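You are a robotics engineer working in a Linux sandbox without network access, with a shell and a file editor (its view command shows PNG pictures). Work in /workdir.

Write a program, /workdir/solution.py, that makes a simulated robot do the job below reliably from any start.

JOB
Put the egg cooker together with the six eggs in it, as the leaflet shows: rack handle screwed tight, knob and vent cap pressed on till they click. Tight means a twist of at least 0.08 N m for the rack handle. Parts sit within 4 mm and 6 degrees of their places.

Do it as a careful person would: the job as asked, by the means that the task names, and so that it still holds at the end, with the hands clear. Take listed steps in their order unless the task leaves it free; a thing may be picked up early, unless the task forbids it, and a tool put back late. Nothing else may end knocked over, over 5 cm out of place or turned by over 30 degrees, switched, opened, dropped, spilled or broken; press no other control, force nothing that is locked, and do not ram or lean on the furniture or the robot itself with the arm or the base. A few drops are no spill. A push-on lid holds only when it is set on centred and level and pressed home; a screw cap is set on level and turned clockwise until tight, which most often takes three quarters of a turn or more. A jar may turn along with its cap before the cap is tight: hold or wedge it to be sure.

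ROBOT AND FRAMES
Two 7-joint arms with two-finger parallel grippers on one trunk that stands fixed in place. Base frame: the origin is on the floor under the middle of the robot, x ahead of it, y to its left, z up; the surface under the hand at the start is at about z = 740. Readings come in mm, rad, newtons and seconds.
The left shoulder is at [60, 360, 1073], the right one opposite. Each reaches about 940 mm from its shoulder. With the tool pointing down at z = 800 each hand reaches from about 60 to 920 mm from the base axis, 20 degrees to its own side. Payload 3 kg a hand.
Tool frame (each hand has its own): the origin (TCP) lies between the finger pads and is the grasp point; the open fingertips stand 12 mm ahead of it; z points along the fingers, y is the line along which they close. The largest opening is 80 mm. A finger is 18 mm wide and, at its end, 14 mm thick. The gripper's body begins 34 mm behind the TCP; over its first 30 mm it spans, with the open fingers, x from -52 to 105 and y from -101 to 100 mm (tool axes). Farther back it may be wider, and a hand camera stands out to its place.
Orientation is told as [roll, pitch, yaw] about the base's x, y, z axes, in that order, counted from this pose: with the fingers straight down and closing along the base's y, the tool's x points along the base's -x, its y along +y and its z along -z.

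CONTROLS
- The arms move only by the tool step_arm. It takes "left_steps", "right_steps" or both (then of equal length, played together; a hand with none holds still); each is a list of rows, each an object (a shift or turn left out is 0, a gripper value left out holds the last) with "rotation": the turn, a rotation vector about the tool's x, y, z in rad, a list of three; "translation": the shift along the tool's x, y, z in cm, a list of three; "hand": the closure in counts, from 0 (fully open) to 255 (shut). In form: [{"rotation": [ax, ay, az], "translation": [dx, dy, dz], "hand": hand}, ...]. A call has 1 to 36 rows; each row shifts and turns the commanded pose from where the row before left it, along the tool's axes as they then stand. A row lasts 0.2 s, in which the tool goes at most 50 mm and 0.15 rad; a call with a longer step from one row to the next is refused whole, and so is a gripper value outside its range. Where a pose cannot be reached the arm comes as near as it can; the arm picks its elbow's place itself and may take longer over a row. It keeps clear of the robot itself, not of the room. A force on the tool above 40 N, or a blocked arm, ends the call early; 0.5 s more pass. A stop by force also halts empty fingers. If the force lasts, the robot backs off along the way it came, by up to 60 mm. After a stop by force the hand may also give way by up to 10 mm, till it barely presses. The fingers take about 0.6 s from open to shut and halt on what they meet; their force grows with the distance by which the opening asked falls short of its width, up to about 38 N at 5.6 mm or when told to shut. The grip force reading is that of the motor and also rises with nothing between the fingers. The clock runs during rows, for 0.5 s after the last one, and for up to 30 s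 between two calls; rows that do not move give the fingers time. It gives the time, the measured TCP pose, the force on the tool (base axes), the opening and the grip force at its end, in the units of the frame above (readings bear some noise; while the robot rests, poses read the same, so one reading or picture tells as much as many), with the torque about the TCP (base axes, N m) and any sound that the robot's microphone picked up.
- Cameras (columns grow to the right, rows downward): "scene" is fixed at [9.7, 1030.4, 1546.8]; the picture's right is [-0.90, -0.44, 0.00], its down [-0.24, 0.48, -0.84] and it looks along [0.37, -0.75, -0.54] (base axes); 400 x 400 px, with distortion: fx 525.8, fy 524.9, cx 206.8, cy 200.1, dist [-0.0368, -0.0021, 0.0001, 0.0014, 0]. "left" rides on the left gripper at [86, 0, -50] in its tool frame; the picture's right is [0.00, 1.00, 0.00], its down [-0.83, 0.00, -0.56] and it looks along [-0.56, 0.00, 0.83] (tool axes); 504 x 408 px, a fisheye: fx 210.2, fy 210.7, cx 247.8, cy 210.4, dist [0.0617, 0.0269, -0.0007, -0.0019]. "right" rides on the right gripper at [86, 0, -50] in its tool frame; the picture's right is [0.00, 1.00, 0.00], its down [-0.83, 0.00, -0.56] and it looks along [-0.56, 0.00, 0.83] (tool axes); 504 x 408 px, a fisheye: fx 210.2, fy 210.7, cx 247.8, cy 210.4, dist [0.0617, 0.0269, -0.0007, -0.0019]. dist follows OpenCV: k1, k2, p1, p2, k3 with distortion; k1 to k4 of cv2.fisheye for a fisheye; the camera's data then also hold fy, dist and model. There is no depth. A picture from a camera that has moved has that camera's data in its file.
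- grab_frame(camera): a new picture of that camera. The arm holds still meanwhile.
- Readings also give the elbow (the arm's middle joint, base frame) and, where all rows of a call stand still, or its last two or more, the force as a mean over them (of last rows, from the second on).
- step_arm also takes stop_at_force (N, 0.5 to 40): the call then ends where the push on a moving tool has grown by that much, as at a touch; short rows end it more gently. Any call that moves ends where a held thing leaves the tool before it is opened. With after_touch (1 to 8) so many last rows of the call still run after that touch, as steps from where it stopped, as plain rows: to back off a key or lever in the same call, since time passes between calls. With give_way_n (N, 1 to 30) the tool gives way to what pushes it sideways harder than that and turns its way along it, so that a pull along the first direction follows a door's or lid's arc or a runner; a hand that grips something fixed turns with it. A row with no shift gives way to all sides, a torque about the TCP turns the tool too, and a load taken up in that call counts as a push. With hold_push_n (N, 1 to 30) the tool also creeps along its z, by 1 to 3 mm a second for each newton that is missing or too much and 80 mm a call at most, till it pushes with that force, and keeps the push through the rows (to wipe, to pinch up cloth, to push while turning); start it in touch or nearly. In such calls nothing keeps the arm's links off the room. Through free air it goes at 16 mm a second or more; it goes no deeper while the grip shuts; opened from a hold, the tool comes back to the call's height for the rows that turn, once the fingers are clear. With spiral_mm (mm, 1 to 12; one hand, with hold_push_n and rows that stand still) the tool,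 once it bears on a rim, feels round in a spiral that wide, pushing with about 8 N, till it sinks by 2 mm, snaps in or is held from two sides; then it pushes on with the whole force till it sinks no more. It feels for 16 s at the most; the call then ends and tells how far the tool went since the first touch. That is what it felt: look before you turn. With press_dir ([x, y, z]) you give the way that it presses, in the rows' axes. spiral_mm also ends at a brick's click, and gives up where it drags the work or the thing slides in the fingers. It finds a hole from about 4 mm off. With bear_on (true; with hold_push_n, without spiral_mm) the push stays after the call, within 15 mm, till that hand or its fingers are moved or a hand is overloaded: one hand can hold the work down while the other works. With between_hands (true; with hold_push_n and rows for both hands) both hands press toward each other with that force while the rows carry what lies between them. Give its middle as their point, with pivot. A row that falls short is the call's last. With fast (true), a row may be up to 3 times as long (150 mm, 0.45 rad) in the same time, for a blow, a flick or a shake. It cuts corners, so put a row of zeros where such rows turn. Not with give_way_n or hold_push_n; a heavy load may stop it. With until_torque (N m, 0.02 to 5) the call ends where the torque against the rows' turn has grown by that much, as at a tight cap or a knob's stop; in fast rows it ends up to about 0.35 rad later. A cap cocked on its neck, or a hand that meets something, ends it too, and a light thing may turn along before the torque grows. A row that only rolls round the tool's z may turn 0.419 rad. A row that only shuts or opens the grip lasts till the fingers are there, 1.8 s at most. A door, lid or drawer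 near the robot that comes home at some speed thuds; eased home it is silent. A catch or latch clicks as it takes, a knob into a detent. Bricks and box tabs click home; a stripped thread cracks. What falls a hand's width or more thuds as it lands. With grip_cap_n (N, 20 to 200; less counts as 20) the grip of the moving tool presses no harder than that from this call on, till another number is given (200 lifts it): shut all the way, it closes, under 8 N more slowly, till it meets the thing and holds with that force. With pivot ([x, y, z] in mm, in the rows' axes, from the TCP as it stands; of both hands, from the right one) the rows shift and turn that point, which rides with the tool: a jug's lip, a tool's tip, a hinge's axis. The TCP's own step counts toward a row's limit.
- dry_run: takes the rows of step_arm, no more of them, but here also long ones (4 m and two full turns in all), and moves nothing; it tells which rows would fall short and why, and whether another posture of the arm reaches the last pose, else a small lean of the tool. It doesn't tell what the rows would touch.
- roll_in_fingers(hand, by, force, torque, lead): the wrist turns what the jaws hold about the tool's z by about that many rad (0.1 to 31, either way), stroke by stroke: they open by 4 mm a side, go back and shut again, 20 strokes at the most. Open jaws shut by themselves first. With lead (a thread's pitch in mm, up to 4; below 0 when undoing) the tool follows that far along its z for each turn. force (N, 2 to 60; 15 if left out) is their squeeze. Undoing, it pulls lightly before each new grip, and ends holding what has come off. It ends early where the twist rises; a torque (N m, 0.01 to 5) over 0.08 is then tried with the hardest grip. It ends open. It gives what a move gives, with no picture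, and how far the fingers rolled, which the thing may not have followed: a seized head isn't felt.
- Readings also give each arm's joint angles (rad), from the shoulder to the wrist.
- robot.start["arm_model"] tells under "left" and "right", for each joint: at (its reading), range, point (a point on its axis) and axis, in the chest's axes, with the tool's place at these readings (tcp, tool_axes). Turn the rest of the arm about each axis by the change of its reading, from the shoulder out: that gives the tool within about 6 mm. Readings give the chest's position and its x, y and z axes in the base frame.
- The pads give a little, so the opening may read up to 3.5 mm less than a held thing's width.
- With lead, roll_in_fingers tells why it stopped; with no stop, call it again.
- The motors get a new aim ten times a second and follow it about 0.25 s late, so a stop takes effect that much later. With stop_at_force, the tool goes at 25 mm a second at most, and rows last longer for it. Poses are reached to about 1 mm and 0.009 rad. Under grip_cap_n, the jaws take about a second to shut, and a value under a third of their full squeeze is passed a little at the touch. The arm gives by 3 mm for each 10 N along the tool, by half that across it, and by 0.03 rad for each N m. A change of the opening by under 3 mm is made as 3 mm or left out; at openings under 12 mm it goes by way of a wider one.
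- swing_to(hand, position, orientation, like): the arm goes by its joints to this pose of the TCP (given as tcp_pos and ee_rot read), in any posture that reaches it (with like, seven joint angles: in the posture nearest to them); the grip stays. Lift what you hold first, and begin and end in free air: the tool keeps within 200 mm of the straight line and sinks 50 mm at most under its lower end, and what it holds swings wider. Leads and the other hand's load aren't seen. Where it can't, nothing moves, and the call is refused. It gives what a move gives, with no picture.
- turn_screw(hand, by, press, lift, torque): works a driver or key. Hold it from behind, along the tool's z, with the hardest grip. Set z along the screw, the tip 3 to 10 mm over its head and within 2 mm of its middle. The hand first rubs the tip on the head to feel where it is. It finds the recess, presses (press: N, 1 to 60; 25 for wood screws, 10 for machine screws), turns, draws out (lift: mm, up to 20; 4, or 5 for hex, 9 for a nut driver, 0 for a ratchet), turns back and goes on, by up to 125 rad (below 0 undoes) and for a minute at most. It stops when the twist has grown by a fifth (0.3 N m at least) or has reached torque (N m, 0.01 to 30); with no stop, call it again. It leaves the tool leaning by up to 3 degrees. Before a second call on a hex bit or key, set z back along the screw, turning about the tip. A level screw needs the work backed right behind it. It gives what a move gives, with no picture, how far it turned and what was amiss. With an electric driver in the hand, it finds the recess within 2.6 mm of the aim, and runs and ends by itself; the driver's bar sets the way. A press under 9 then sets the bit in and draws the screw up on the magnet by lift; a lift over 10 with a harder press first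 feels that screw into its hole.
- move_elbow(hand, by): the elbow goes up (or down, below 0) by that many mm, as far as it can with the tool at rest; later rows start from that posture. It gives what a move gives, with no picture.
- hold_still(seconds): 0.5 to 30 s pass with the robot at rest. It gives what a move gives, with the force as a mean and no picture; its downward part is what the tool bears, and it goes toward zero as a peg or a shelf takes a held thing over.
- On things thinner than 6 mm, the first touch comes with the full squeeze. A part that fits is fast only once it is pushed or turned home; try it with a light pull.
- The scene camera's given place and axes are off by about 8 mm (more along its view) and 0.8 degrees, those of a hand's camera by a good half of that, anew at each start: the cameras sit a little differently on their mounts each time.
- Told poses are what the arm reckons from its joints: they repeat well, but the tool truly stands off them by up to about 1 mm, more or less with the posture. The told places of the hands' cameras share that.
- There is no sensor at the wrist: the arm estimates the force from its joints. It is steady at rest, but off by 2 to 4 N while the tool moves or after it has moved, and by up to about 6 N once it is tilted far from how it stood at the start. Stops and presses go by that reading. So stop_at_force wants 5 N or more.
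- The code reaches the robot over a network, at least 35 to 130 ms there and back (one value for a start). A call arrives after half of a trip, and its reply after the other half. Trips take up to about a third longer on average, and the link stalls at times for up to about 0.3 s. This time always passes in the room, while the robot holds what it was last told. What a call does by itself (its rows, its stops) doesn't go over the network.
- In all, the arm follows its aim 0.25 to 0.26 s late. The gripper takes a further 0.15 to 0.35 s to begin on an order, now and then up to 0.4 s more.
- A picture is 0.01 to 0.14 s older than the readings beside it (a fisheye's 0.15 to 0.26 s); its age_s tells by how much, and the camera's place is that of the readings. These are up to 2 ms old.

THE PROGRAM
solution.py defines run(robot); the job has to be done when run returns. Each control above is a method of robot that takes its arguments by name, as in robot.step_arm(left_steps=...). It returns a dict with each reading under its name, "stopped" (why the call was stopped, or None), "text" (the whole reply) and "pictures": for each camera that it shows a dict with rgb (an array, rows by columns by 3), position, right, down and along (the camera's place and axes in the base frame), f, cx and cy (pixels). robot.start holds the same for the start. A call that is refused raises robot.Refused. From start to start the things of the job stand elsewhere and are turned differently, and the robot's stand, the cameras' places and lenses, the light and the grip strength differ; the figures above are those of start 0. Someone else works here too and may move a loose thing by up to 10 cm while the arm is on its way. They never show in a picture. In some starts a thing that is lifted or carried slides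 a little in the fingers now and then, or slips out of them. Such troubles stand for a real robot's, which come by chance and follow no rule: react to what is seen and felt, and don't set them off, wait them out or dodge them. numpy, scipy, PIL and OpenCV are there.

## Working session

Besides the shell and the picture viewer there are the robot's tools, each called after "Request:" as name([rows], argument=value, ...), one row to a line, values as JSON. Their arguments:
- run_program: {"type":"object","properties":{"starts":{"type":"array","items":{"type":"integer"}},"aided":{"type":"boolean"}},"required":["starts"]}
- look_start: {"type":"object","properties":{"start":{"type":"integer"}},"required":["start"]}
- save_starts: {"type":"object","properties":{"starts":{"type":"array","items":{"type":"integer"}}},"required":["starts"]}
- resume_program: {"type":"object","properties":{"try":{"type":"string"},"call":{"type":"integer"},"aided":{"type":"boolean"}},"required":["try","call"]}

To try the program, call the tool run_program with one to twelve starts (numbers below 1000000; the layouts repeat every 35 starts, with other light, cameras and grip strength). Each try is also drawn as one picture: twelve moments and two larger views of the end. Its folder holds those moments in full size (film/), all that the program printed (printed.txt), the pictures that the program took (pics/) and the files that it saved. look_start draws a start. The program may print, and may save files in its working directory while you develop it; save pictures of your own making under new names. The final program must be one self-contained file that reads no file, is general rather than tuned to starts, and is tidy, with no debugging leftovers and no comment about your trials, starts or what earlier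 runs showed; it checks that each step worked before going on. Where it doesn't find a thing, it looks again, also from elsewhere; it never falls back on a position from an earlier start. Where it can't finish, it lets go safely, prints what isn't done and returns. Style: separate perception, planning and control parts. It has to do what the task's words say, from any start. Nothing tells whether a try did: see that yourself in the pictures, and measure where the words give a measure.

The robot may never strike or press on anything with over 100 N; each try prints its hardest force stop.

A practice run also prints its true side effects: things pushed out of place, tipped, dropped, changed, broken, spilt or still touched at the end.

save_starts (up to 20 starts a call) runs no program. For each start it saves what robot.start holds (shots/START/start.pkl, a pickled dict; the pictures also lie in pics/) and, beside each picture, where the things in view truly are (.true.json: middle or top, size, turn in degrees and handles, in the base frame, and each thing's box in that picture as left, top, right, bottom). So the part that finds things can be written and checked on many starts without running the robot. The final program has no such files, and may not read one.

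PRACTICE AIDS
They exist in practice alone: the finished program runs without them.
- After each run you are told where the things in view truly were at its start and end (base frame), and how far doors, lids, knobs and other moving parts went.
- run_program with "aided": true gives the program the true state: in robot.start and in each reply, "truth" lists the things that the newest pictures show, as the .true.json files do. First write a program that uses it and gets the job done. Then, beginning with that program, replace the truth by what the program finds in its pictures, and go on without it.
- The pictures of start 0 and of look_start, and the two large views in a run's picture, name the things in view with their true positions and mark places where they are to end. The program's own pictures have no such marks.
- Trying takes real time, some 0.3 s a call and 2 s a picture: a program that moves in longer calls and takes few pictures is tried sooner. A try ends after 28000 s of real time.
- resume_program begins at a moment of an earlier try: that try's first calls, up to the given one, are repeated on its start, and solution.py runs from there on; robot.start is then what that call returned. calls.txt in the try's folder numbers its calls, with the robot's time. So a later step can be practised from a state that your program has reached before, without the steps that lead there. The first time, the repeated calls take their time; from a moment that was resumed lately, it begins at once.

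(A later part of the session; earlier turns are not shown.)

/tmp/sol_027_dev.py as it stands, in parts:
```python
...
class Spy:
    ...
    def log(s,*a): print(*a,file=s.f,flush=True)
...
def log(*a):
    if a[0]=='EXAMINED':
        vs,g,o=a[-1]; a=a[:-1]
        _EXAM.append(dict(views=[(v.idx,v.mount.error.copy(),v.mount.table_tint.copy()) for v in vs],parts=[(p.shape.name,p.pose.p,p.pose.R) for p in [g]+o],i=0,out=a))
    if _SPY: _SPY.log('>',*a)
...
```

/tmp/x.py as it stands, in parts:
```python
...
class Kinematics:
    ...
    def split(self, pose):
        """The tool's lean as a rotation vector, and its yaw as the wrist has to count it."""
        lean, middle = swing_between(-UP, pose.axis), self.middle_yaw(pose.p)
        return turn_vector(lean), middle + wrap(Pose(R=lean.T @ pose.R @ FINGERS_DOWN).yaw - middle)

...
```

Request:
run_program(starts=[123,162,63,167,64,66,67,69,94,95,98,100], aided=true)

```text
start 123: the program ran to its end; ended at 1006 s after 423 calls; force stops 0; side effects: none; picture: runs/040_start123/film.png
truly, at the start (base frame, mm): egg cooker base middle [553.0, 54.0, 768.0], turned -87.0 degrees; egg rack middle [500.0, 299.0, 765.0], turned -88.0 degrees; fresh egg middle [458.0, -177.0, 772.0], turned -86.0 degrees; fresh egg middle [530.0, -172.0, 772.0], turned -86.0 degrees; fresh egg middle [437.0, -100.0, 768.0], turned 87.0 degrees; fresh egg middle [534.0, -234.0, 772.0], turned -86.0 degrees; fresh egg middle [466.0, -301.0, 772.0], turned -86.0 degrees; fresh egg middle [538.0, -296.0, 772.0], turned -86.0 degrees; upper tier middle [739.0, 304.0, 799.0], turned 15.0 degrees; poaching cup middle [733.0, 130.0, 756.0], turned 103.0 degrees; poaching cup middle [711.0, -17.0, 756.0], turned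 -90.0 degrees; poaching cup middle [806.0, 14.0, 756.0], turned -74.0 degrees; poaching cup middle [836.0, -72.0, 756.0], turned -6.0 degrees; cooker lid middle [713.0, -242.0, 778.0], turned 105.0 degrees; water beaker middle [590.0, -90.0, 773.0], turned -92.0 degrees; rack handle middle [525.0, -91.0, 752.0], turned 27.0 degrees
truly, at the end (base frame, mm): egg cooker base middle [552.0, 53.0, 768.0], turned -86.0 degrees; egg rack middle [584.0, 53.0, 805.0], turned -87.0 degrees; fresh egg middle [622.0, -5.0, 813.0], turned -128.0 degrees; fresh egg middle [549.0, 52.0, 813.0], turned 174.0 degrees; fresh egg middle [619.0, 55.0, 813.0], turned 119.0 degrees; fresh egg middle [553.0, -8.0, 813.0], turned -99.0 degrees; fresh egg middle [546.0, 111.0, 813.0], turned -22.0 degrees; upper tier middle [585.0, 55.0, 847.0], turned 94.0 degrees; poaching cup middle [550.0, 101.0, 878.0], turned 127.0 degrees; poaching cup middle [622.0, 8.0, 878.0], turned 113.0 degrees; poaching cup middle [557.0, 3.0, 878.0], turned -63.0 degrees; poaching cup middle [615.0, 108.0, 878.0], turned 14.0 degrees; cooker lid middle [587.0, 56.0, 914.0], turned 94.0 degrees; water beaker middle [473.0, 7.0, 787.0], turned -40.0 degrees; steam vent cap middle [587.0, 56.0, 954.0], turned -127.0 degrees; timer knob middle [471.0, 86.0, 779.0], turned 144.0 degrees

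start 162: the program ran to its end; ended at 1127 s after 496 calls; force stops 0; side effects: none; picture: runs/040_start162/film.png
truly, at the start (base frame, mm): egg cooker base middle [611.0, -54.0, 768.0], turned -90.0 degrees; egg rack middle [525.0, 217.0, 765.0], turned -89.0 degrees; fresh egg middle [535.0, -276.0, 772.0], turned -102.0 degrees; fresh egg middle [606.0, -291.0, 772.0], turned -102.0 degrees; fresh egg middle [522.0, -337.0, 772.0], turned -102.0 degrees; fresh egg middle [593.0, -352.0, 772.0], turned -102.0 degrees; fresh egg middle [509.0, -397.0, 772.0], turned -102.0 degrees; fresh egg middle [580.0, -412.0, 772.0], turned -102.0 degrees; upper tier middle [738.0, 214.0, 799.0], turned 89.0 degrees; poaching cup middle [790.0, 42.0, 756.0], turned -94.0 degrees; poaching cup middle [767.0, -60.0, 756.0], turned -90.0 degrees; poaching cup middle [814.0, -146.0, 756.0], turned 100.0 degrees; poaching cup middle [883.0, -275.0, 756.0], turned 104.0 degrees; cooker lid middle [737.0, -322.0, 778.0], turned -88.0 degrees; water beaker middle [844.0, -39.0, 773.0], turned -166.0 degrees; rack handle middle [568.0, -196.0, 752.0], turned 159.0 degrees
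truly, at the end (base frame, mm): egg cooker base middle [611.0, -54.0, 768.0], turned -90.0 degrees; egg rack middle [643.0, -54.0, 805.0], turned -90.0 degrees; fresh egg middle [678.0, 7.0, 813.0], turned -8.0 degrees; fresh egg middle [609.0, -114.0, 813.0], turned 4.0 degrees; fresh egg middle [608.0, -54.0, 813.0], turned 21.0 degrees; fresh egg middle [608.0, 6.0, 812.0], turned -30.0 degrees; fresh egg middle [679.0, -113.0, 813.0], turned -12.0 degrees; upper tier middle [645.0, -55.0, 847.0], turned 90.0 degrees; poaching cup middle [612.0, -104.0, 878.0], turned 88.0 degrees; poaching cup middle [678.0, -105.0, 878.0], turned 25.0 degrees; poaching cup middle [679.0, -5.0, 878.0], turned 98.0 degrees; poaching cup middle [614.0, -5.0, 878.0], turned -118.0 degrees; cooker lid middle [646.0, -54.0, 914.0], turned -90.0 degrees; water beaker middle [530.0, -95.0, 787.0], turned -165.0 degrees; steam vent cap middle [646.0, -54.0, 954.0], turned -113.0 degrees; timer knob middle [533.0, -16.0, 779.0], turned 0.0 degrees

start 63: the program ran to its end; ended at 957 s after 433 calls; force stops 0; side effects: none; picture: runs/040_start63/film.png
truly, at the start (base frame, mm): egg cooker base middle [572.0, 3.0, 768.0], turned -89.0 degrees; egg rack middle [577.0, 240.0, 765.0], turned -77.0 degrees; fresh egg middle [515.0, -229.0, 772.0], turned -94.0 degrees; fresh egg middle [726.0, -180.0, 768.0], turned 144.0 degrees; fresh egg middle [511.0, -291.0, 772.0], turned -94.0 degrees; fresh egg middle [583.0, -296.0, 772.0], turned -94.0 degrees; fresh egg middle [507.0, -353.0, 772.0], turned -94.0 degrees; fresh egg middle [639.0, -375.0, 768.0], turned -7.0 degrees; upper tier middle [793.0, 251.0, 799.0], turned -104.0 degrees; poaching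 cup middle [731.0, 87.0, 756.0], turned -92.0 degrees; poaching cup middle [755.0, -15.0, 756.0], turned -105.0 degrees; poaching cup middle [766.0, -103.0, 756.0], turned -90.0 degrees; poaching cup middle [855.0, -87.0, 756.0], turned 17.0 degrees; cooker lid middle [788.0, -320.0, 778.0], turned 175.0 degrees; water beaker middle [566.0, -148.0, 773.0], turned -122.0 degrees; rack handle middle [494.0, -145.0, 762.0], turned -69.0 degrees
truly, at the end (base frame, mm): egg cooker base middle [571.0, 4.0, 768.0], turned -89.0 degrees; egg rack middle [603.0, 4.0, 805.0], turned -88.0 degrees; fresh egg middle [570.0, -57.0, 813.0], turned -15.0 degrees; fresh egg middle [568.0, 3.0, 813.0], turned 116.0 degrees; fresh egg middle [640.0, -54.0, 813.0], turned -14.0 degrees; fresh egg middle [566.0, 63.0, 813.0], turned -19.0 degrees; fresh egg middle [638.0, 6.0, 813.0], turned -34.0 degrees; upper tier middle [604.0, 4.0, 847.0], turned -89.0 degrees; poaching cup middle [573.0, -47.0, 878.0], turned -101.0 degrees; poaching cup middle [635.0, 56.0, 878.0], turned -95.0 degrees; poaching cup middle [639.0, -46.0, 878.0], turned -105.0 degrees; poaching cup middle [572.0, 53.0, 878.0], turned 119.0 degrees; cooker lid middle [604.0, 4.0, 914.0], turned -89.0 degrees; water beaker middle [490.0, -39.0, 787.0], turned -100.0 degrees; steam vent cap middle [604.0, 4.0, 954.0], turned -119.0 degrees; timer knob middle [492.0, 40.0, 779.0], turned -160.0 degrees

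start 167: the program ran to its end; ended at 899 s after 425 calls; force stops 3, the hardest at 40 N; side effects: none; picture: runs/040_start167/film.png
truly, at the start (base frame, mm): egg cooker base middle [547.0, -60.0, 768.0], turned -90.0 degrees; egg rack middle [496.0, 209.0, 765.0], turned -84.0 degrees; fresh egg middle [423.0, -216.0, 768.0], turned -92.0 degrees; fresh egg middle [540.0, -270.0, 772.0], turned -90.0 degrees; fresh egg middle [468.0, -332.0, 772.0], turned -90.0 degrees; fresh egg middle [540.0, -332.0, 772.0], turned -90.0 degrees; fresh egg middle [424.0, -463.0, 762.0], turned -15.0 degrees; fresh egg middle [540.0, -394.0, 772.0], turned -90.0 degrees; upper tier middle [711.0, 219.0, 799.0], turned -3.0 degrees; poaching cup middle [709.0, 47.0, 756.0], turned -72.0 degrees; poaching cup middle [703.0, -64.0, 756.0], turned -87.0 degrees; poaching cup middle [713.0, -153.0, 756.0], turned -88.0 degrees; poaching cup middle [799.0, -95.0, 756.0], turned 83.0 degrees; cooker lid middle [680.0, -320.0, 778.0], turned -84.0 degrees; water beaker middle [518.0, -201.0, 773.0], turned 17.0 degrees; rack handle middle [411.0, -48.0, 752.0], turned 64.0 degrees
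truly, at the end (base frame, mm): egg cooker base middle [547.0, -60.0, 768.0], turned -90.0 degrees; egg rack middle [579.0, -61.0, 805.0], turned -89.0 degrees; fresh egg middle [614.0, -61.0, 813.0], turned -45.0 degrees; fresh egg middle [615.0, -121.0, 813.0], turned -134.0 degrees; fresh egg middle [545.0, -122.0, 813.0], turned -158.0 degrees; fresh egg middle [544.0, -2.0, 813.0], turned 39.0 degrees; fresh egg middle [545.0, -61.0, 812.0], turned -118.0 degrees; upper tier middle [581.0, -61.0, 847.0], turned -90.0 degrees; poaching cup middle [548.0, -111.0, 878.0], turned -82.0 degrees; poaching cup middle [549.0, -12.0, 878.0], turned -101.0 degrees; poaching cup middle [614.0, -11.0, 878.0], turned -167.0 degrees; poaching cup middle [614.0, -110.0, 878.0], turned 69.0 degrees; cooker lid middle [581.0, -61.0, 914.0], turned -90.0 degrees; water beaker middle [465.0, -100.0, 787.0], turned -21.0 degrees; steam vent cap middle [581.0, -61.0, 954.0], turned -73.0 degrees; timer knob middle [469.0, -22.0, 779.0], turned -48.0 degrees

start 64: the program ran to its end; ended at 785 s after 343 calls; force stops 0; side effects: none; picture: runs/040_start64/film.png
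truly, at the start (base frame, mm): egg cooker base middle [547.0, -110.0, 768.0], turned -90.0 degrees; egg rack middle [479.0, 201.0, 765.0], turned 90.0 degrees; fresh egg middle [469.0, -342.0, 772.0], turned -91.0 degrees; fresh egg middle [541.0, -344.0, 772.0], turned -91.0 degrees; fresh egg middle [468.0, -404.0, 772.0], turned -91.0 degrees; fresh egg middle [540.0, -405.0, 772.0], turned -91.0 degrees; fresh egg middle [417.0, -473.0, 768.0], turned -175.0 degrees; fresh egg middle [539.0, -467.0, 772.0], turned -91.0 degrees; upper tier middle [757.0, 177.0, 799.0], turned -85.0 degrees; poaching cup middle [784.0, -11.0, 756.0], turned 114.0 degrees; poaching cup middle [718.0, -121.0, 756.0], turned -89.0 degrees; poaching cup middle [583.0, 47.0, 756.0], turned -5.0 degrees; poaching cup middle [793.0, -149.0, 756.0], turned -87.0 degrees; cooker lid middle [687.0, -372.0, 778.0], turned -88.0 degrees; water beaker middle [535.0, -268.0, 773.0], turned -69.0 degrees; rack handle middle [471.0, -248.0, 762.0], turned -87.0 degrees
truly, at the end (base frame, mm): egg cooker base middle [547.0, -110.0, 768.0], turned -90.0 degrees; egg rack middle [580.0, -111.0, 805.0], turned 90.0 degrees; fresh egg middle [545.0, -51.0, 813.0], turned -21.0 degrees; fresh egg middle [544.0, -171.0, 813.0], turned -118.0 degrees; fresh egg middle [615.0, -171.0, 812.0], turned 30.0 degrees; fresh egg middle [545.0, -111.0, 813.0], turned 98.0 degrees; upper tier middle [580.0, -112.0, 847.0], turned -90.0 degrees; poaching cup middle [612.0, -60.0, 878.0], turned 118.0 degrees; poaching cup middle [548.0, -161.0, 878.0], turned -39.0 degrees; poaching cup middle [546.0, -61.0, 878.0], turned -128.0 degrees; poaching cup middle [614.0, -162.0, 878.0], turned -91.0 degrees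; cooker lid middle [581.0, -112.0, 914.0], turned -90.0 degrees; water beaker middle [466.0, -150.0, 787.0], turned -69.0 degrees; steam vent cap middle [581.0, -112.0, 954.0], turned 173.0 degrees; timer knob middle [468.0, -73.0, 779.0], turned 57.0 degrees; dye box middle [492.0, -555.0, 748.0], turned -2.0 degrees

start 66: the program ran to its end; ended at 779 s after 347 calls; force stops 0; side effects: none; picture: runs/040_start66/film.png
truly, at the start (base frame, mm): egg cooker base middle [597.0, -10.0, 768.0], turned -90.0 degrees; egg rack middle [551.0, 244.0, 765.0], turned -96.0 degrees; fresh egg middle [498.0, -240.0, 772.0], turned -85.0 degrees; fresh egg middle [570.0, -234.0, 772.0], turned -85.0 degrees; fresh egg middle [504.0, -302.0, 772.0], turned -85.0 degrees; fresh egg middle [576.0, -295.0, 772.0], turned -85.0 degrees; fresh egg middle [509.0, -364.0, 772.0], turned -85.0 degrees; fresh egg middle [581.0, -357.0, 772.0], turned -85.0 degrees; upper tier middle [746.0, 241.0, 799.0], turned -92.0 degrees; poaching cup middle [761.0, 64.0, 756.0], turned -97.0 degrees; poaching cup middle [863.0, 79.0, 756.0], turned 117.0 degrees; poaching cup middle [777.0, -112.0, 756.0], turned -97.0 degrees; poaching cup middle [857.0, -14.0, 756.0], turned 29.0 degrees; cooker lid middle [737.0, -272.0, 778.0], turned -88.0 degrees; water beaker middle [603.0, -157.0, 773.0], turned -89.0 degrees; rack handle middle [545.0, -150.0, 752.0], turned 69.0 degrees
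truly, at the end (base frame, mm): egg cooker base middle [597.0, -10.0, 768.0], turned -90.0 degrees; egg rack middle [630.0, -10.0, 805.0], turned -89.0 degrees; fresh egg middle [596.0, -71.0, 812.0], turned -28.0 degrees; fresh egg middle [666.0, -69.0, 813.0], turned -12.0 degrees; fresh egg middle [595.0, -11.0, 813.0], turned 16.0 degrees; fresh egg middle [593.0, 49.0, 813.0], turned 37.0 degrees; fresh egg middle [665.0, -10.0, 813.0], turned -56.0 degrees; upper tier middle [631.0, -10.0, 847.0], turned -90.0 degrees; poaching cup middle [598.0, -61.0, 878.0], turned -100.0 degrees; poaching cup middle [599.0, 39.0, 878.0], turned -48.0 degrees; poaching cup middle [664.0, 41.0, 878.0], turned -105.0 degrees; poaching cup middle [664.0, -61.0, 878.0], turned 32.0 degrees; cooker lid middle [631.0, -10.0, 914.0], turned -90.0 degrees; water beaker middle [516.0, -51.0, 787.0], turned -129.0 degrees; steam vent cap middle [631.0, -10.0, 954.0], turned -89.0 degrees; timer knob middle [519.0, 28.0, 779.0], turned -4.0 degrees

start 67: the program ran to its end; ended at 736 s after 335 calls; force stops 0; side effects: none; picture: runs/040_start67/film.png
truly, at the start (base frame, mm): egg cooker base middle [447.0, -9.0, 768.0], turned -90.0 degrees; egg rack middle [393.0, 288.0, 765.0], turned -172.0 degrees; fresh egg middle [371.0, -223.0, 772.0], turned -91.0 degrees; fresh egg middle [443.0, -224.0, 772.0], turned -91.0 degrees; fresh egg middle [371.0, -285.0, 772.0], turned -91.0 degrees; fresh egg middle [443.0, -286.0, 772.0], turned -91.0 degrees; fresh egg middle [319.0, -345.0, 768.0], turned -118.0 degrees; fresh egg middle [442.0, -348.0, 772.0], turned -91.0 degrees; upper tier middle [610.0, 251.0, 799.0], turned 104.0 degrees; poaching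 cup middle [607.0, 68.0, 756.0], turned -94.0 degrees; poaching cup middle [617.0, -10.0, 756.0], turned -90.0 degrees; poaching cup middle [610.0, -85.0, 756.0], turned -97.0 degrees; poaching cup middle [700.0, -29.0, 756.0], turned -13.0 degrees; cooker lid middle [685.0, -285.0, 778.0], turned 42.0 degrees; water beaker middle [437.0, 148.0, 773.0], turned -87.0 degrees; rack handle middle [343.0, -152.0, 752.0], turned -3.0 degrees
truly, at the end (base frame, mm): egg cooker base middle [448.0, -10.0, 768.0], turned -90.0 degrees; egg rack middle [480.0, -9.0, 805.0], turned -90.0 degrees; fresh egg middle [515.0, -70.0, 813.0], turned -43.0 degrees; fresh egg middle [445.0, 50.0, 813.0], turned -47.0 degrees; fresh egg middle [515.0, -10.0, 813.0], turned -107.0 degrees; fresh egg middle [515.0, 50.0, 813.0], turned -42.0 degrees; fresh egg middle [445.0, -10.0, 812.0], turned 30.0 degrees; fresh egg middle [445.0, -70.0, 813.0], turned 10.0 degrees; upper tier middle [480.0, -10.0, 847.0], turned 90.0 degrees; poaching cup middle [448.0, -59.0, 878.0], turned -103.0 degrees; poaching cup middle [447.0, 40.0, 878.0], turned -100.0 degrees; poaching cup middle [512.0, 38.0, 878.0], turned 170.0 degrees; poaching cup middle [511.0, -61.0, 878.0], turned -15.0 degrees; cooker lid middle [480.0, -12.0, 914.0], turned 90.0 degrees; water beaker middle [365.0, -50.0, 787.0], turned -117.0 degrees; steam vent cap middle [480.0, -12.0, 954.0], turned 166.0 degrees

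start 69: the program ran to its end; ended at 748 s after 336 calls; force stops 0; side effects: none; picture: runs/040_start69/film.png
truly, at the start (base frame, mm): egg cooker base middle [447.0, 91.0, 768.0], turned -90.0 degrees; egg rack middle [394.0, 326.0, 765.0], turned -80.0 degrees; fresh egg middle [349.0, -141.0, 772.0], turned -82.0 degrees; fresh egg middle [420.0, -130.0, 772.0], turned -82.0 degrees; fresh egg middle [358.0, -202.0, 772.0], turned -82.0 degrees; fresh egg middle [429.0, -192.0, 772.0], turned -82.0 degrees; fresh egg middle [367.0, -263.0, 772.0], turned -82.0 degrees; fresh egg middle [438.0, -253.0, 772.0], turned -82.0 degrees; upper tier middle [636.0, 348.0, 799.0], turned -15.0 degrees; poaching cup middle [609.0, 159.0, 756.0], turned -94.0 degrees; poaching cup middle [703.0, 162.0, 756.0], turned -177.0 degrees; poaching cup middle [619.0, 68.0, 756.0], turned 92.0 degrees; poaching cup middle [726.0, -30.0, 756.0], turned 98.0 degrees; cooker lid middle [587.0, -172.0, 778.0], turned -88.0 degrees; water beaker middle [710.0, 84.0, 773.0], turned 121.0 degrees; rack handle middle [351.0, -64.0, 762.0], turned -96.0 degrees
truly, at the end (base frame, mm): egg cooker base middle [447.0, 90.0, 768.0], turned -90.0 degrees; egg rack middle [479.0, 90.0, 805.0], turned -89.0 degrees; fresh egg middle [445.0, 30.0, 813.0], turned -96.0 degrees; fresh egg middle [515.0, 31.0, 813.0], turned -127.0 degrees; fresh egg middle [514.0, 91.0, 813.0], turned -53.0 degrees; fresh egg middle [445.0, 90.0, 813.0], turned 130.0 degrees; upper tier middle [479.0, 90.0, 847.0], turned -90.0 degrees; poaching cup middle [448.0, 139.0, 878.0], turned -123.0 degrees; poaching cup middle [512.0, 38.0, 878.0], turned -176.0 degrees; poaching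 cup middle [446.0, 40.0, 878.0], turned 91.0 degrees; poaching cup middle [513.0, 141.0, 878.0], turned 115.0 degrees; cooker lid middle [480.0, 90.0, 914.0], turned -90.0 degrees; water beaker middle [366.0, 49.0, 787.0], turned 122.0 degrees; steam vent cap middle [480.0, 90.0, 954.0], turned 91.0 degrees; timer knob middle [369.0, 128.0, 779.0], turned 173.0 degrees; mailer left front ear middle [381.0, -543.0, 741.0], turned to -0.0 degrees (shut 90.0, open 0.0)
truly, parts that move: mailer left front ear turns from 90 (shut) to 0 (open) degrees: -0 at the start, -0 to -0 on the way, -0 at the end

start 94: the program ran to its end; ended at 795 s after 387 calls; force stops 0; side effects: none; picture: runs/040_start94/film.png
truly, at the start (base frame, mm): egg cooker base middle [555.0, 103.0, 768.0], turned -86.0 degrees; egg rack middle [477.0, 428.0, 765.0], turned -101.0 degrees; fresh egg middle [477.0, -134.0, 772.0], turned -83.0 degrees; fresh egg middle [548.0, -126.0, 772.0], turned -83.0 degrees; fresh egg middle [484.0, -196.0, 772.0], turned -83.0 degrees; fresh egg middle [556.0, -187.0, 772.0], turned -83.0 degrees; fresh egg middle [492.0, -257.0, 772.0], turned -83.0 degrees; fresh egg middle [563.0, -249.0, 772.0], turned -83.0 degrees; upper tier middle [710.0, 341.0, 799.0], turned 12.0 degrees; poaching cup middle [731.0, 181.0, 756.0], turned -91.0 degrees; poaching cup middle [730.0, 98.0, 756.0], turned -78.0 degrees; poaching cup middle [736.0, 12.0, 756.0], turned -84.0 degrees; poaching cup middle [825.0, 33.0, 756.0], turned 12.0 degrees; cooker lid middle [747.0, -181.0, 778.0], turned -72.0 degrees; water beaker middle [536.0, -47.0, 773.0], turned 101.0 degrees; rack handle middle [551.0, 275.0, 752.0], turned 83.0 degrees
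truly, at the end (base frame, mm): egg cooker base middle [555.0, 103.0, 768.0], turned -86.0 degrees; egg rack middle [588.0, 105.0, 805.0], turned -85.0 degrees; fresh egg middle [547.0, 161.0, 813.0], turned -132.0 degrees; fresh egg middle [553.0, 101.0, 813.0], turned 177.0 degrees; fresh egg middle [622.0, 108.0, 813.0], turned 8.0 degrees; fresh egg middle [558.0, 42.0, 813.0], turned -105.0 degrees; fresh egg middle [628.0, 48.0, 813.0], turned -78.0 degrees; fresh egg middle [617.0, 168.0, 813.0], turned -97.0 degrees; upper tier middle [588.0, 105.0, 847.0], turned 94.0 degrees; poaching cup middle [551.0, 152.0, 878.0], turned -70.0 degrees; poaching cup middle [624.0, 58.0, 878.0], turned -80.0 degrees; poaching cup middle [618.0, 158.0, 878.0], turned -82.0 degrees; poaching cup middle [558.0, 52.0, 878.0], turned -31.0 degrees; cooker lid middle [590.0, 105.0, 914.0], turned -86.0 degrees; water beaker middle [476.0, 56.0, 787.0], turned 136.0 degrees; steam vent cap middle [590.0, 105.0, 954.0], turned -159.0 degrees

start 95: the program ran to its end; ended at 899 s after 405 calls; force stops 0; side effects: none; picture: runs/040_start95/film.png
truly, at the start (base frame, mm): egg cooker base middle [381.0, -98.0, 768.0], turned -92.0 degrees; egg rack middle [362.0, 243.0, 765.0], turned -98.0 degrees; fresh egg middle [323.0, -339.0, 772.0], turned -85.0 degrees; fresh egg middle [277.0, -248.0, 768.0], turned -94.0 degrees; fresh egg middle [328.0, -400.0, 772.0], turned -85.0 degrees; fresh egg middle [399.0, -395.0, 772.0], turned -85.0 degrees; fresh egg middle [258.0, -457.0, 768.0], turned 104.0 degrees; fresh egg middle [404.0, -456.0, 772.0], turned -85.0 degrees; upper tier middle [538.0, 136.0, 799.0], turned -90.0 degrees; poaching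 cup middle [649.0, -47.0, 756.0], turned -154.0 degrees; poaching cup middle [546.0, -181.0, 756.0], turned 88.0 degrees; poaching cup middle [680.0, -347.0, 756.0], turned -180.0 degrees; poaching cup middle [674.0, -168.0, 756.0], turned -106.0 degrees; cooker lid middle [541.0, -398.0, 778.0], turned -94.0 degrees; water beaker middle [534.0, -101.0, 773.0], turned -34.0 degrees; rack handle middle [359.0, -246.0, 752.0], turned -162.0 degrees
truly, at the end (base frame, mm): egg cooker base middle [381.0, -98.0, 768.0], turned -92.0 degrees; egg rack middle [413.0, -99.0, 805.0], turned -91.0 degrees; fresh egg middle [377.0, -158.0, 813.0], turned -145.0 degrees; fresh egg middle [378.0, -98.0, 813.0], turned 76.0 degrees; fresh egg middle [450.0, -40.0, 813.0], turned -16.0 degrees; fresh egg middle [380.0, -38.0, 813.0], turned 3.0 degrees; fresh egg middle [447.0, -160.0, 813.0], turned 71.0 degrees; fresh egg middle [448.0, -100.0, 813.0], turned -81.0 degrees; upper tier middle [414.0, -100.0, 847.0], turned -92.0 degrees; poaching cup middle [379.0, -148.0, 878.0], turned -150.0 degrees; poaching cup middle [385.0, -49.0, 878.0], turned 93.0 degrees; poaching cup middle [446.0, -151.0, 878.0], turned -179.0 degrees; poaching cup middle [449.0, -50.0, 878.0], turned -109.0 degrees; cooker lid middle [415.0, -101.0, 914.0], turned -92.0 degrees; water beaker middle [299.0, -136.0, 787.0], turned -35.0 degrees; rack handle middle [413.0, -99.0, 843.0], turned -144.0 degrees

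start 98: the program ran to its end; ended at 820 s after 373 calls; force stops 0; side effects: none; picture: runs/040_start98/film.png
truly, at the start (base frame, mm): egg cooker base middle [572.0, 3.0, 768.0], turned -89.0 degrees; egg rack middle [577.0, 240.0, 765.0], turned -77.0 degrees; fresh egg middle [515.0, -229.0, 772.0], turned -94.0 degrees; fresh egg middle [726.0, -180.0, 768.0], turned 144.0 degrees; fresh egg middle [511.0, -291.0, 772.0], turned -94.0 degrees; fresh egg middle [583.0, -296.0, 772.0], turned -94.0 degrees; fresh egg middle [507.0, -353.0, 772.0], turned -94.0 degrees; fresh egg middle [639.0, -375.0, 768.0], turned -7.0 degrees; upper tier middle [793.0, 251.0, 799.0], turned -104.0 degrees; poaching cup middle [731.0, 87.0, 756.0], turned -92.0 degrees; poaching cup middle [755.0, -15.0, 756.0], turned -105.0 degrees; poaching cup middle [766.0, -103.0, 756.0], turned -90.0 degrees; poaching cup middle [855.0, -87.0, 756.0], turned 17.0 degrees; cooker lid middle [788.0, -320.0, 778.0], turned 175.0 degrees; water beaker middle [566.0, -148.0, 773.0], turned -122.0 degrees; rack handle middle [494.0, -145.0, 762.0], turned -69.0 degrees
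truly, at the end (base frame, mm): egg cooker base middle [572.0, 3.0, 768.0], turned -89.0 degrees; egg rack middle [605.0, 2.0, 805.0], turned -88.0 degrees; fresh egg middle [572.0, -59.0, 813.0], turned -19.0 degrees; fresh egg middle [570.0, 1.0, 813.0], turned 136.0 degrees; fresh egg middle [642.0, -57.0, 813.0], turned -17.0 degrees; fresh egg middle [568.0, 61.0, 813.0], turned -26.0 degrees; fresh egg middle [640.0, 3.0, 813.0], turned -35.0 degrees; upper tier middle [605.0, 3.0, 847.0], turned -89.0 degrees; poaching cup middle [637.0, 53.0, 878.0], turned 66.0 degrees; poaching cup middle [574.0, -47.0, 878.0], turned -105.0 degrees; poaching cup middle [572.0, 52.0, 878.0], turned -103.0 degrees; poaching cup middle [639.0, -46.0, 878.0], turned -44.0 degrees; cooker lid middle [606.0, 3.0, 914.0], turned 91.0 degrees; water beaker middle [491.0, -39.0, 787.0], turned -81.0 degrees; steam vent cap middle [606.0, 3.0, 954.0], turned -119.0 degrees; timer knob middle [493.0, 39.0, 779.0], turned -160.0 degrees

start 100: the program ran to its end; ended at 929 s after 419 calls; force stops 3, the hardest at 40 N; side effects: none; picture: runs/040_start100/film.png
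truly, at the start (base frame, mm): egg cooker base middle [505.0, -45.0, 768.0], turned -86.0 degrees; egg rack middle [440.0, 198.0, 765.0], turned -82.0 degrees; fresh egg middle [426.0, -299.0, 772.0], turned -86.0 degrees; fresh egg middle [504.0, -220.0, 768.0], turned 111.0 degrees; fresh egg middle [430.0, -361.0, 772.0], turned -86.0 degrees; fresh egg middle [502.0, -356.0, 772.0], turned -86.0 degrees; fresh egg middle [434.0, -423.0, 772.0], turned -86.0 degrees; fresh egg middle [506.0, -418.0, 772.0], turned -86.0 degrees; upper tier middle [623.0, 194.0, 799.0], turned -89.0 degrees; poaching cup middle [696.0, 35.0, 756.0], turned -89.0 degrees; poaching cup middle [667.0, -60.0, 756.0], turned -90.0 degrees; poaching cup middle [765.0, -227.0, 756.0], turned 111.0 degrees; poaching cup middle [764.0, -62.0, 756.0], turned -41.0 degrees; cooker lid middle [637.0, -322.0, 778.0], turned -88.0 degrees; water beaker middle [714.0, -152.0, 773.0], turned -79.0 degrees; rack handle middle [402.0, -212.0, 762.0], turned -94.0 degrees
truly, at the end (base frame, mm): egg cooker base middle [503.0, -44.0, 768.0], turned -87.0 degrees; egg rack middle [536.0, -43.0, 805.0], turned -87.0 degrees; fresh egg middle [574.0, -101.0, 812.0], turned -117.0 degrees; fresh egg middle [570.0, -42.0, 813.0], turned -136.0 degrees; fresh egg middle [497.0, 14.0, 813.0], turned -13.0 degrees; fresh egg middle [501.0, -45.0, 813.0], turned -121.0 degrees; fresh egg middle [504.0, -105.0, 813.0], turned -113.0 degrees; upper tier middle [537.0, -42.0, 847.0], turned -87.0 degrees; poaching cup middle [567.0, 9.0, 878.0], turned -93.0 degrees; poaching cup middle [502.0, 8.0, 878.0], turned -109.0 degrees; poaching cup middle [572.0, -91.0, 878.0], turned 116.0 degrees; poaching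 cup middle [507.0, -94.0, 878.0], turned -39.0 degrees; cooker lid middle [537.0, -43.0, 914.0], turned -87.0 degrees; water beaker middle [424.0, -89.0, 787.0], turned -76.0 degrees; steam vent cap middle [537.0, -43.0, 954.0], turned -7.0 degrees; timer knob middle [423.0, -10.0, 779.0], turned -126.0 degrees
```

```bash
cd /workdir; for d in runs/040_*; do echo "== $d $(cat $d/printed.txt | head -3)"; grep -n "TROUBLE\|Traceback" $d/log.txt | cut -c1-150; done; echo; grep -n -B3 -A3 "40 N\|above" runs/040_start100/log.txt | cut -c1-260 | head -60
```

```text
== runs/040_start100 
234:> TROUBLE the right arm fell short
246:> TROUBLE stopped in row 6 (right hand): the force on the tool passed its limit at 40 N (the readings are from after the stop); the commanded pose
258:> TROUBLE stopped in row 6 (right hand): the force on the tool passed its limit at 40 N (the readings are from after the stop); the commanded pose
271:> TROUBLE stopped in row 6 (right hand): the force on the tool passed its limit at 40 N (the readings are from after the stop); the commanded pose
328:> TROUBLE the egg isn't where it was
== runs/040_start123 
108:> TROUBLE the rack isn't where it was
463:> TROUBLE the left hand has lost its hold
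467:> TROUBLE the poaching cup slipped out of the fingers
526:> TROUBLE the left hand has lost its hold
530:> TROUBLE the poaching cup slipped out of the fingers
== runs/040_start162 
357:> TROUBLE the egg has slid in the fingers
676:> TROUBLE the right hand has lost its hold
680:> TROUBLE the poaching cup slipped out of the fingers
== runs/040_start167 
267:> TROUBLE the right arm fell short
280:> TROUBLE stopped in row 6 (right hand): the force on the tool passed its limit at 40 N (the readings are from after the stop); the commanded pose
294:> TROUBLE stopped in row 6 (right hand): the force on the tool passed its limit at 40 N (the readings are from after the stop); the commanded pose
309:> TROUBLE stopped in row 6 (right hand): the force on the tool passed its limit at 40 N (the readings are from after the stop); the commanded pose
== runs/040_start63 
432:> TROUBLE the left hand has lost its hold
436:> TROUBLE the upper tier slipped out of the fingers
625:> TROUBLE the right hand has lost its hold
629:> TROUBLE the lid slipped out of the fingers
== runs/040_start64 
== runs/040_start66 
== runs/040_start67 
== runs/040_start69 
== runs/040_start94 
475:> TROUBLE the right hand has lost its hold
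479:> TROUBLE the poaching cup slipped out of the fingers
== runs/040_start95 
163:> TROUBLE the rack handle slipped out of the fingers
580:> TROUBLE the right hand has lost its hold
584:> TROUBLE the lid slipped out of the fingers
== runs/040_start98 

242->   locate base 0.64 [ 0.2 -0.   0. ] [0.  0.  0.2]
243->   locate rack 0.53 [-0.2 -0.   0. ] [ 0.   0.  -0.2]
244->   locate vent cap 0.94 [-0.5 -1.6  0. ] [0. 0. 0.]
245:#156 step r 6  t410.8 [501.3, -46.3, 876.5] [-0.4, 0.2, 80.4] F [-0.3, 2.4, 3.0] w 55.0 g 2.7 stopped in row 6 (right hand): the force on the tool passed its limit at 40 N (the readings are from after the stop); the commanded pose is now the measured one [
246:> TROUBLE stopped in row 6 (right hand): the force on the tool passed its limit at 40 N (the readings are from after the stop); the commanded pose is now the measured one
247:#157 step r 9  t413.2 [502.0, -46.7, 1019.2] [-0.3, 0.1, 80.4] F [1.1, 0.1, 1.3] w 55.5 g 0.0  [('stops so far', '1, the hardest at 40 N')]
248:#158 swin r 0 {'position': [400.0, -520.0, 1080.0], 'orientation': [0, 0, 0], 'like': [-0.44003967356690016, -0.5428235961027078, 2.422688537284594e-07, 2.580720720333295, 4.9031484737598224e-05, 1.1034729594194213, -0.4400791071659302]} t415.4 [400.0, -52
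249:#159 step r 14  t419.0 [501.3, -46.7, 950.0] [-0.1, 5.8, -10.2] F [0.2, 0.0, 1.8] w 79.5 g 0.0  [('stops so far', '1, the hardest at 40 N')]
250-#160 shot 46 right 
251:#161 step r 13  t422.2 [502.0, -45.8, 951.4] [-0.1, 5.6, 81.2] F [-0.9, -0.1, 1.8] w 79.5 g 0.1  [('stops so far', '1, the hardest at 40 N')]
252-#162 shot 47 right 
253->   locate rack 0.54 [ 1.  -0.2  0. ] [-0.   0.  -0.2]
254->   locate base 0.61 [-0.1 -0.1  0. ] [0. 0. 0.]
255->   locate rack 0.54 [0.1 0.1 0. ] [ 0. -0. -0.]
256->   locate vent cap 0.94 [-0.1 -0.3  0. ] [ 0.  0. -0.]
257:#163 step r 6  t424.6 [502.3, -47.1, 876.5] [-0.3, 0.1, 80.3] F [-0.7, 0.5, 4.5] w 49.2 g 0.1 stopped in row 6 (right hand): the force on the tool passed its limit at 40 N (the readings are from after the stop); the commanded pose is now the measured one [
258:> TROUBLE stopped in row 6 (right hand): the force on the tool passed its limit at 40 N (the readings are from after the stop); the commanded pose is now the measured one
259:#164 step r 9  t427.0 [502.7, -46.4, 1019.6] [-0.2, 0.1, 80.3] F [-1.4, 0.2, 2.3] w 54.5 g 0.1  [('stops so far', '2, the hardest at 40 N')]
260:#165 swin r 0 {'position': [400.0, -520.0, 1080.0], 'orientation': [0, 0, 0], 'like': [-0.44003967356690016, -0.5428235961027078, 2.422688537284594e-07, 2.580720720333295, 4.9031484737598224e-05, 1.1034729594194213, -0.4400791071659302]} t429.8 [400.4, -51
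261:#166 step r 14  t434.0 [502.6, -47.9, 953.4] [0.2, 5.5, -10.4] F [1.2, 0.8, 3.6] w 79.5 g 0.1  [('stops so far', '2, the hardest at 40 N')]
262-#167 shot 48 right 
263:#168 step r 13  t437.2 [502.4, -46.2, 952.0] [0.0, 5.6, 81.0] F [-0.6, 1.3, 2.4] w 79.5 g 0.1  [('stops so far', '2, the hardest at 40 N')]
264-#169 shot 49 right 
265->   locate rack 0.61 [0.2 0.3 0. ] [ 0.  0. -0.]
266->   locate base 0.67 [0.1 0.1 0. ] [ 0.  0. -0.]
267->   locate rack 0.61 [-0.1 -0.1  0. ] [0. 0. 0.]
268->   locate poaching cup 0.6 [-0.6 -0.2  0. ] [0. 0. 0.]
269->   locate vent cap 0.95 [0.1 0.5 0. ] [0. 0. 0.]
270:#170 step r 6  t439.7 [502.7, -46.9, 876.4] [-0.2, 0.3, 80.4] F [-2.7, 0.0, 4.1] w 55.0 g 0.0 stopped in row 6 (right hand): the force on the tool passed its limit at 40 N (the readings are from after the stop); the commanded pose is now the measured one [
271:> TROUBLE stopped in row 6 (right hand): the force on the tool passed its limit at 40 N (the readings are from after the stop); the commanded pose is now the measured one
272:#171 step r 9  t442.0 [503.1, -46.2, 1019.8] [-0.1, 0.3, 80.4] F [-1.0, 1.8, 2.2] w 55.5 g 0.1  [('stops so far', '3, the hardest at 40 N')]
273:#172 swin r 0 {'position': [400.0, -520.0, 1080.0], 'orientation': [0, 0, 0], 'like': [-0.44003967356690016, -0.5428235961027078, 2.422688537284594e-07, 2.580720720333295, 4.9031484737598224e-05, 1.1034729594194213, -0.4400791071659302]} t444.8 [400.8, -51
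274:#173 step r 14  t449.0 [504.0, -48.1, 950.4] [0.1, 5.5, -10.5] F [-1.4, 2.3, 1.1] w 79.5 g 0.0  [('stops so far', '3, the hardest at 40 N')]
275-#174 shot 50 right 
276:#175 step r 13  t452.3 [502.9, -45.9, 951.6] [0.3, 6.1, 80.8] F [-1.0, 1.5, 2.3] w 79.5 g 0.1  [('stops so far', '3, the hardest at 40 N')]
277-#176 shot 51 right 
278->   locate rack 0.56 [-0.  -0.2  0. ] [ 0. -0. -0.]
279->   locate base 0.62 [-0.  -0.2  0. ] [0. 0. 0.]
280->   locate rack 0.56 [0.1 0.1 0. ] [-0. -0.  0.]
281->   locate poaching cup 0.59 [-0.4 -0.1  0. ] [0. 0. 0.]
282->   locate vent cap 0.95 [ 0.  -0.4  0. ] [ 0.  0. -0.]
283:#177 step r 14  t456.4 [399.5, -520.5, 1078.5] [0.0, -0.3, 0.2] F [0.5, 0.6, 1.3] w 79.5 g 0.1  [('stops so far', '3, the hardest at 40 N')]
284:#178 step l 5  t458.0 [390.1, 379.1, 1009.9] [0.1, 15.1, -0.2] F [0.0, 3.6, 1.1] w 79.5 g 0.1  [('stops so far', '3, the hardest at 40 N')]
285-#179 shot 52 left 
286:#180 step l 11  t460.9 [645.3, 315.0, 1054.2] [-0.1, 15.1, -70.0] F [1.1, 1.1, 0.7] w 79.5 g 0.1  [('stops so far', '3, the hardest at 40 N')]
287-#181 shot 53 left 
288:#182 step l 9  t463.4 [667.0, 146.9, 1064.2] [-0.1, 7.9, -9.6] F [-0.7, 2.7, 2.0] w 79.5 g 0.1  [('stops so far', '3, the hardest at 40 N')]
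289-#183 shot 54 left 
290:#184 step l 20  t468.1 [414.6, 233.1, 1060.4] [0.1, 10.2, -150.1] F [0.1, 1.4, 1.3] w 79.5 g 0.1  [('stops so far', '3, the hardest at 40 N')]
291-#185 shot 55 left 
292:#186 step l 26  t473.9 [373.4, 155.5, 1009.9] [0.1, 15.2, 39.8] F [1.2, 1.5, 3.1] w 79.5 g 0.1  [('stops so far', '3, the hardest at 40 N')]
293-#187 shot 56 left 
294:#188 step l 10  t476.6 [399.8, 520.0, 1080.4] [-0.2, -0.3, -0.1] F [0.6, 3.5, 1.4] w 79.5 g 0.1  [('stops so far', '3, the hardest at 40 N')]
295:#189 step r 5  t478.2 [390.4, -379.1, 1009.4] [0.1, 15.1, -0.1] F [0.6, 0.5, 2.0] w 79.5 g 0.0  [('stops so far', '3, the hardest at 40 N')]
296-#190 shot 57 right 
297:#191 step r 11  t481.1 [644.8, -314.7, 1054.8] [0.2, 14.8, 70.1] F [-1.1, 0.7, 2.9] w 79.5 g 0.1  [('stops so far', '3, the hardest at 40 N')]
298-#192 shot 58 right 
299:#193 step r 9  t483.5 [666.1, -145.8, 1062.7] [-0.2, 8.0, 9.8] F [-1.3, 1.8, 1.3] w 79.5 g 0.1  [('stops so far', '3, the hardest at 40 N')]
300-#194 shot 59 right 
301:#195 step r 20  t488.2 [414.3, -233.0, 1060.2] [-0.1, 10.0, 150.2] F [-1.3, 1.8, 0.9] w 79.5 g 0.0  [('stops so far', '3, the hardest at 40 N')]
```

```bash
cd /workdir; tail -25 runs/040_start95/log.txt | cut -c1-220; python3 - <<'EOF'
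import re,numpy as np,collections,glob
st=collections.defaultdict(list)
for f in glob.glob('runs/040_*/log.txt'):
    L=open(f).read().split('\n')
    for i,l in enumerate(L):
        if 'LIFTED' in l:
            l=L[i+1]; a=[np.array(x.split(),float) for x in re.findall(r'\[(.*?)\]',l)]; n=l.split('[')[0].split()[-1]
            st[n].append((a[0].max(),np.linalg.norm(a[1])))
            if a[0].max()<0.36 or np.linalg.norm(a[1])>3.5: print(f,i,l)
for n,v in st.items(): v=np.array(v); print(n,len(v),np.sort(v[:,0])[:5],np.median(v[:,0]),np.sort(v[:,1])[-3:].round(1))
EOF
```

```text
#390 step r 4  t869.6 [560.4, -36.5, 774.2] [0.4, -19.9, 149.5] F [1.8, 1.4, 1.7] w 22.1 g 40.4  
#391 step r 21  t874.5 [416.2, -101.3, 989.6] [0.1, -20.3, 148.1] F [1.3, 0.6, 0.7] w 22.1 g 41.1  
#392 shot 118 right 
>   held vent cap [ 0.58  0.49  0.57 -0.19] [-1.9 -0.4  0.9] [-0.2  0.7  0.1]
>   locate lid 0.67 [-1.8  1.2 -0.2] [ 0.  -0.  -0.1]
>   AIM 118 vent cap [412.03 -98.33 977.29] [412.59 -99.06 913.79]
#393 step r 3  t875.9 [417.3, -101.9, 978.7] [0.7, -20.8, 147.9] F [1.4, 1.0, 2.6] w 22.1 g 41.4  
#394 step r 14 {'stop_at_force': 5} t878.1 [418.0, -101.9, 971.8] [0.2, -20.8, 148.1] F [1.3, 0.7, 2.3] w 22.1 g 41.2 stopped in row 9 (right hand): touch 
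#395 step r 9 {'stop_at_force': 5} t879.3 [417.8, -102.5, 971.9] [0.2, -20.8, 148.1] F [1.4, 0.7, 1.0] w 22.1 g 41.2 stopped in row 3 (right hand): touch 
>   touch 6.5
#396 step r 6 {'hold_push_n': 24, 'press_dir': [0.3550803343017291, -0.0037393331925494044, 0.9348283123544383], 'spiral_mm': 3} t883.4 [416.9, -101.8, 965.2] [0.0, -20.3, 148.0] F [0.7, 0.3, 2.8] w 22.1 g 40.7 stopped i
>   pressed True [-0.2  0.2 -0.2]
#397 step r 1  t884.6 [416.9, -101.8, 965.2] [0.0, -20.3, 148.0] F [1.2, 1.0, 0.9] w 29.3 g 0.1  
#398 step r 5  t886.1 [416.9, -102.2, 985.3] [0.0, -20.3, 148.0] F [1.0, 1.4, 0.8] w 29.3 g 0.0  
#399 step r 3  t887.3 [417.1, -101.6, 1009.5] [0.0, -20.3, 148.0] F [1.2, 1.5, 1.1] w 29.3 g 0.1  
#400 shot 119 right 
>   locate vent cap 0.84 [ 1.1 -1.   0.5] [0.  1.8 0. ]
> SEATED vent cap True [-1.    0.7   0.25] 1.2 q3 0.278
#401 step r 22  t892.5 [413.9, -99.3, 1065.8] [-0.1, 6.2, -9.3] F [1.3, 0.8, 0.6] w 79.7 g 0.1  
#402 shot 120 right 
#403 step r 13  t895.7 [413.2, -98.3, 1065.6] [0.1, 5.8, 82.3] F [1.4, 0.9, 0.7] w 79.7 g 0.0  
#404 shot 121 right 
>   locate lid 0.45 [ 3.1 -1.9  0. ] [-0.   0.  -0.3]
>   locate water beaker 0.41 [ 0.2 -1.6  0.8] [-1.7  0.5 -0. ]
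#405 step r 12  t899.1 [399.7, -520.5, 1079.4] [0.4, -0.3, 0.0] F [1.3, 1.9, 0.1] w 79.7 g 0.1  
runs/040_start94/log.txt 596 >   held lid [ 0.34  0.25  0.18 -0.16] [ 0.3  0.1 -0.5] [-0.3 -0.2 -0.1]
runs/040_start67/log.txt 524 >   held lid [ 0.34  0.15  0.14 -0.15] [ 0.1  0.  -0.4] [-0.2  0.1 -0.5]
runs/040_start64/log.txt 529 >   held lid [ 0.35  0.26  0.19 -0.11] [ 0.3  0.5 -0.3] [ 0.  -0.5 -0. ]
runs/040_start162/log.txt 354 >   held egg [0.2  0.25 0.44 0.44 0.4  0.47] [ 6.2 -0.7  9. ] [ 4.6 -5.1  1. ]
cup 55 [0.45 0.48 0.5  0.51 0.54] 0.64 [1.8 1.8 2.1]
beaker 13 [0.52 0.53 0.54 0.54 0.54] 0.55 [1.  1.3 1.5]
rack 12 [0.51 0.55 0.56 0.57 0.57] 0.605 [0.6 0.6 0.8]
handle 16 [0.45 0.57 0.58 0.62 0.62] 0.655 [1.4 1.5 1.8]
egg 73 [0.39 0.46 0.47 0.49 0.54] 0.78 [ 2.1  2.2 11. ]
tier 18 [0.64 0.66 0.69 0.69 0.69] 0.765 [0.7 1.2 1.3]
lid 14 [0.34 0.34 0.35 0.36 0.37] 0.39 [1.  1.1 1.1]
```

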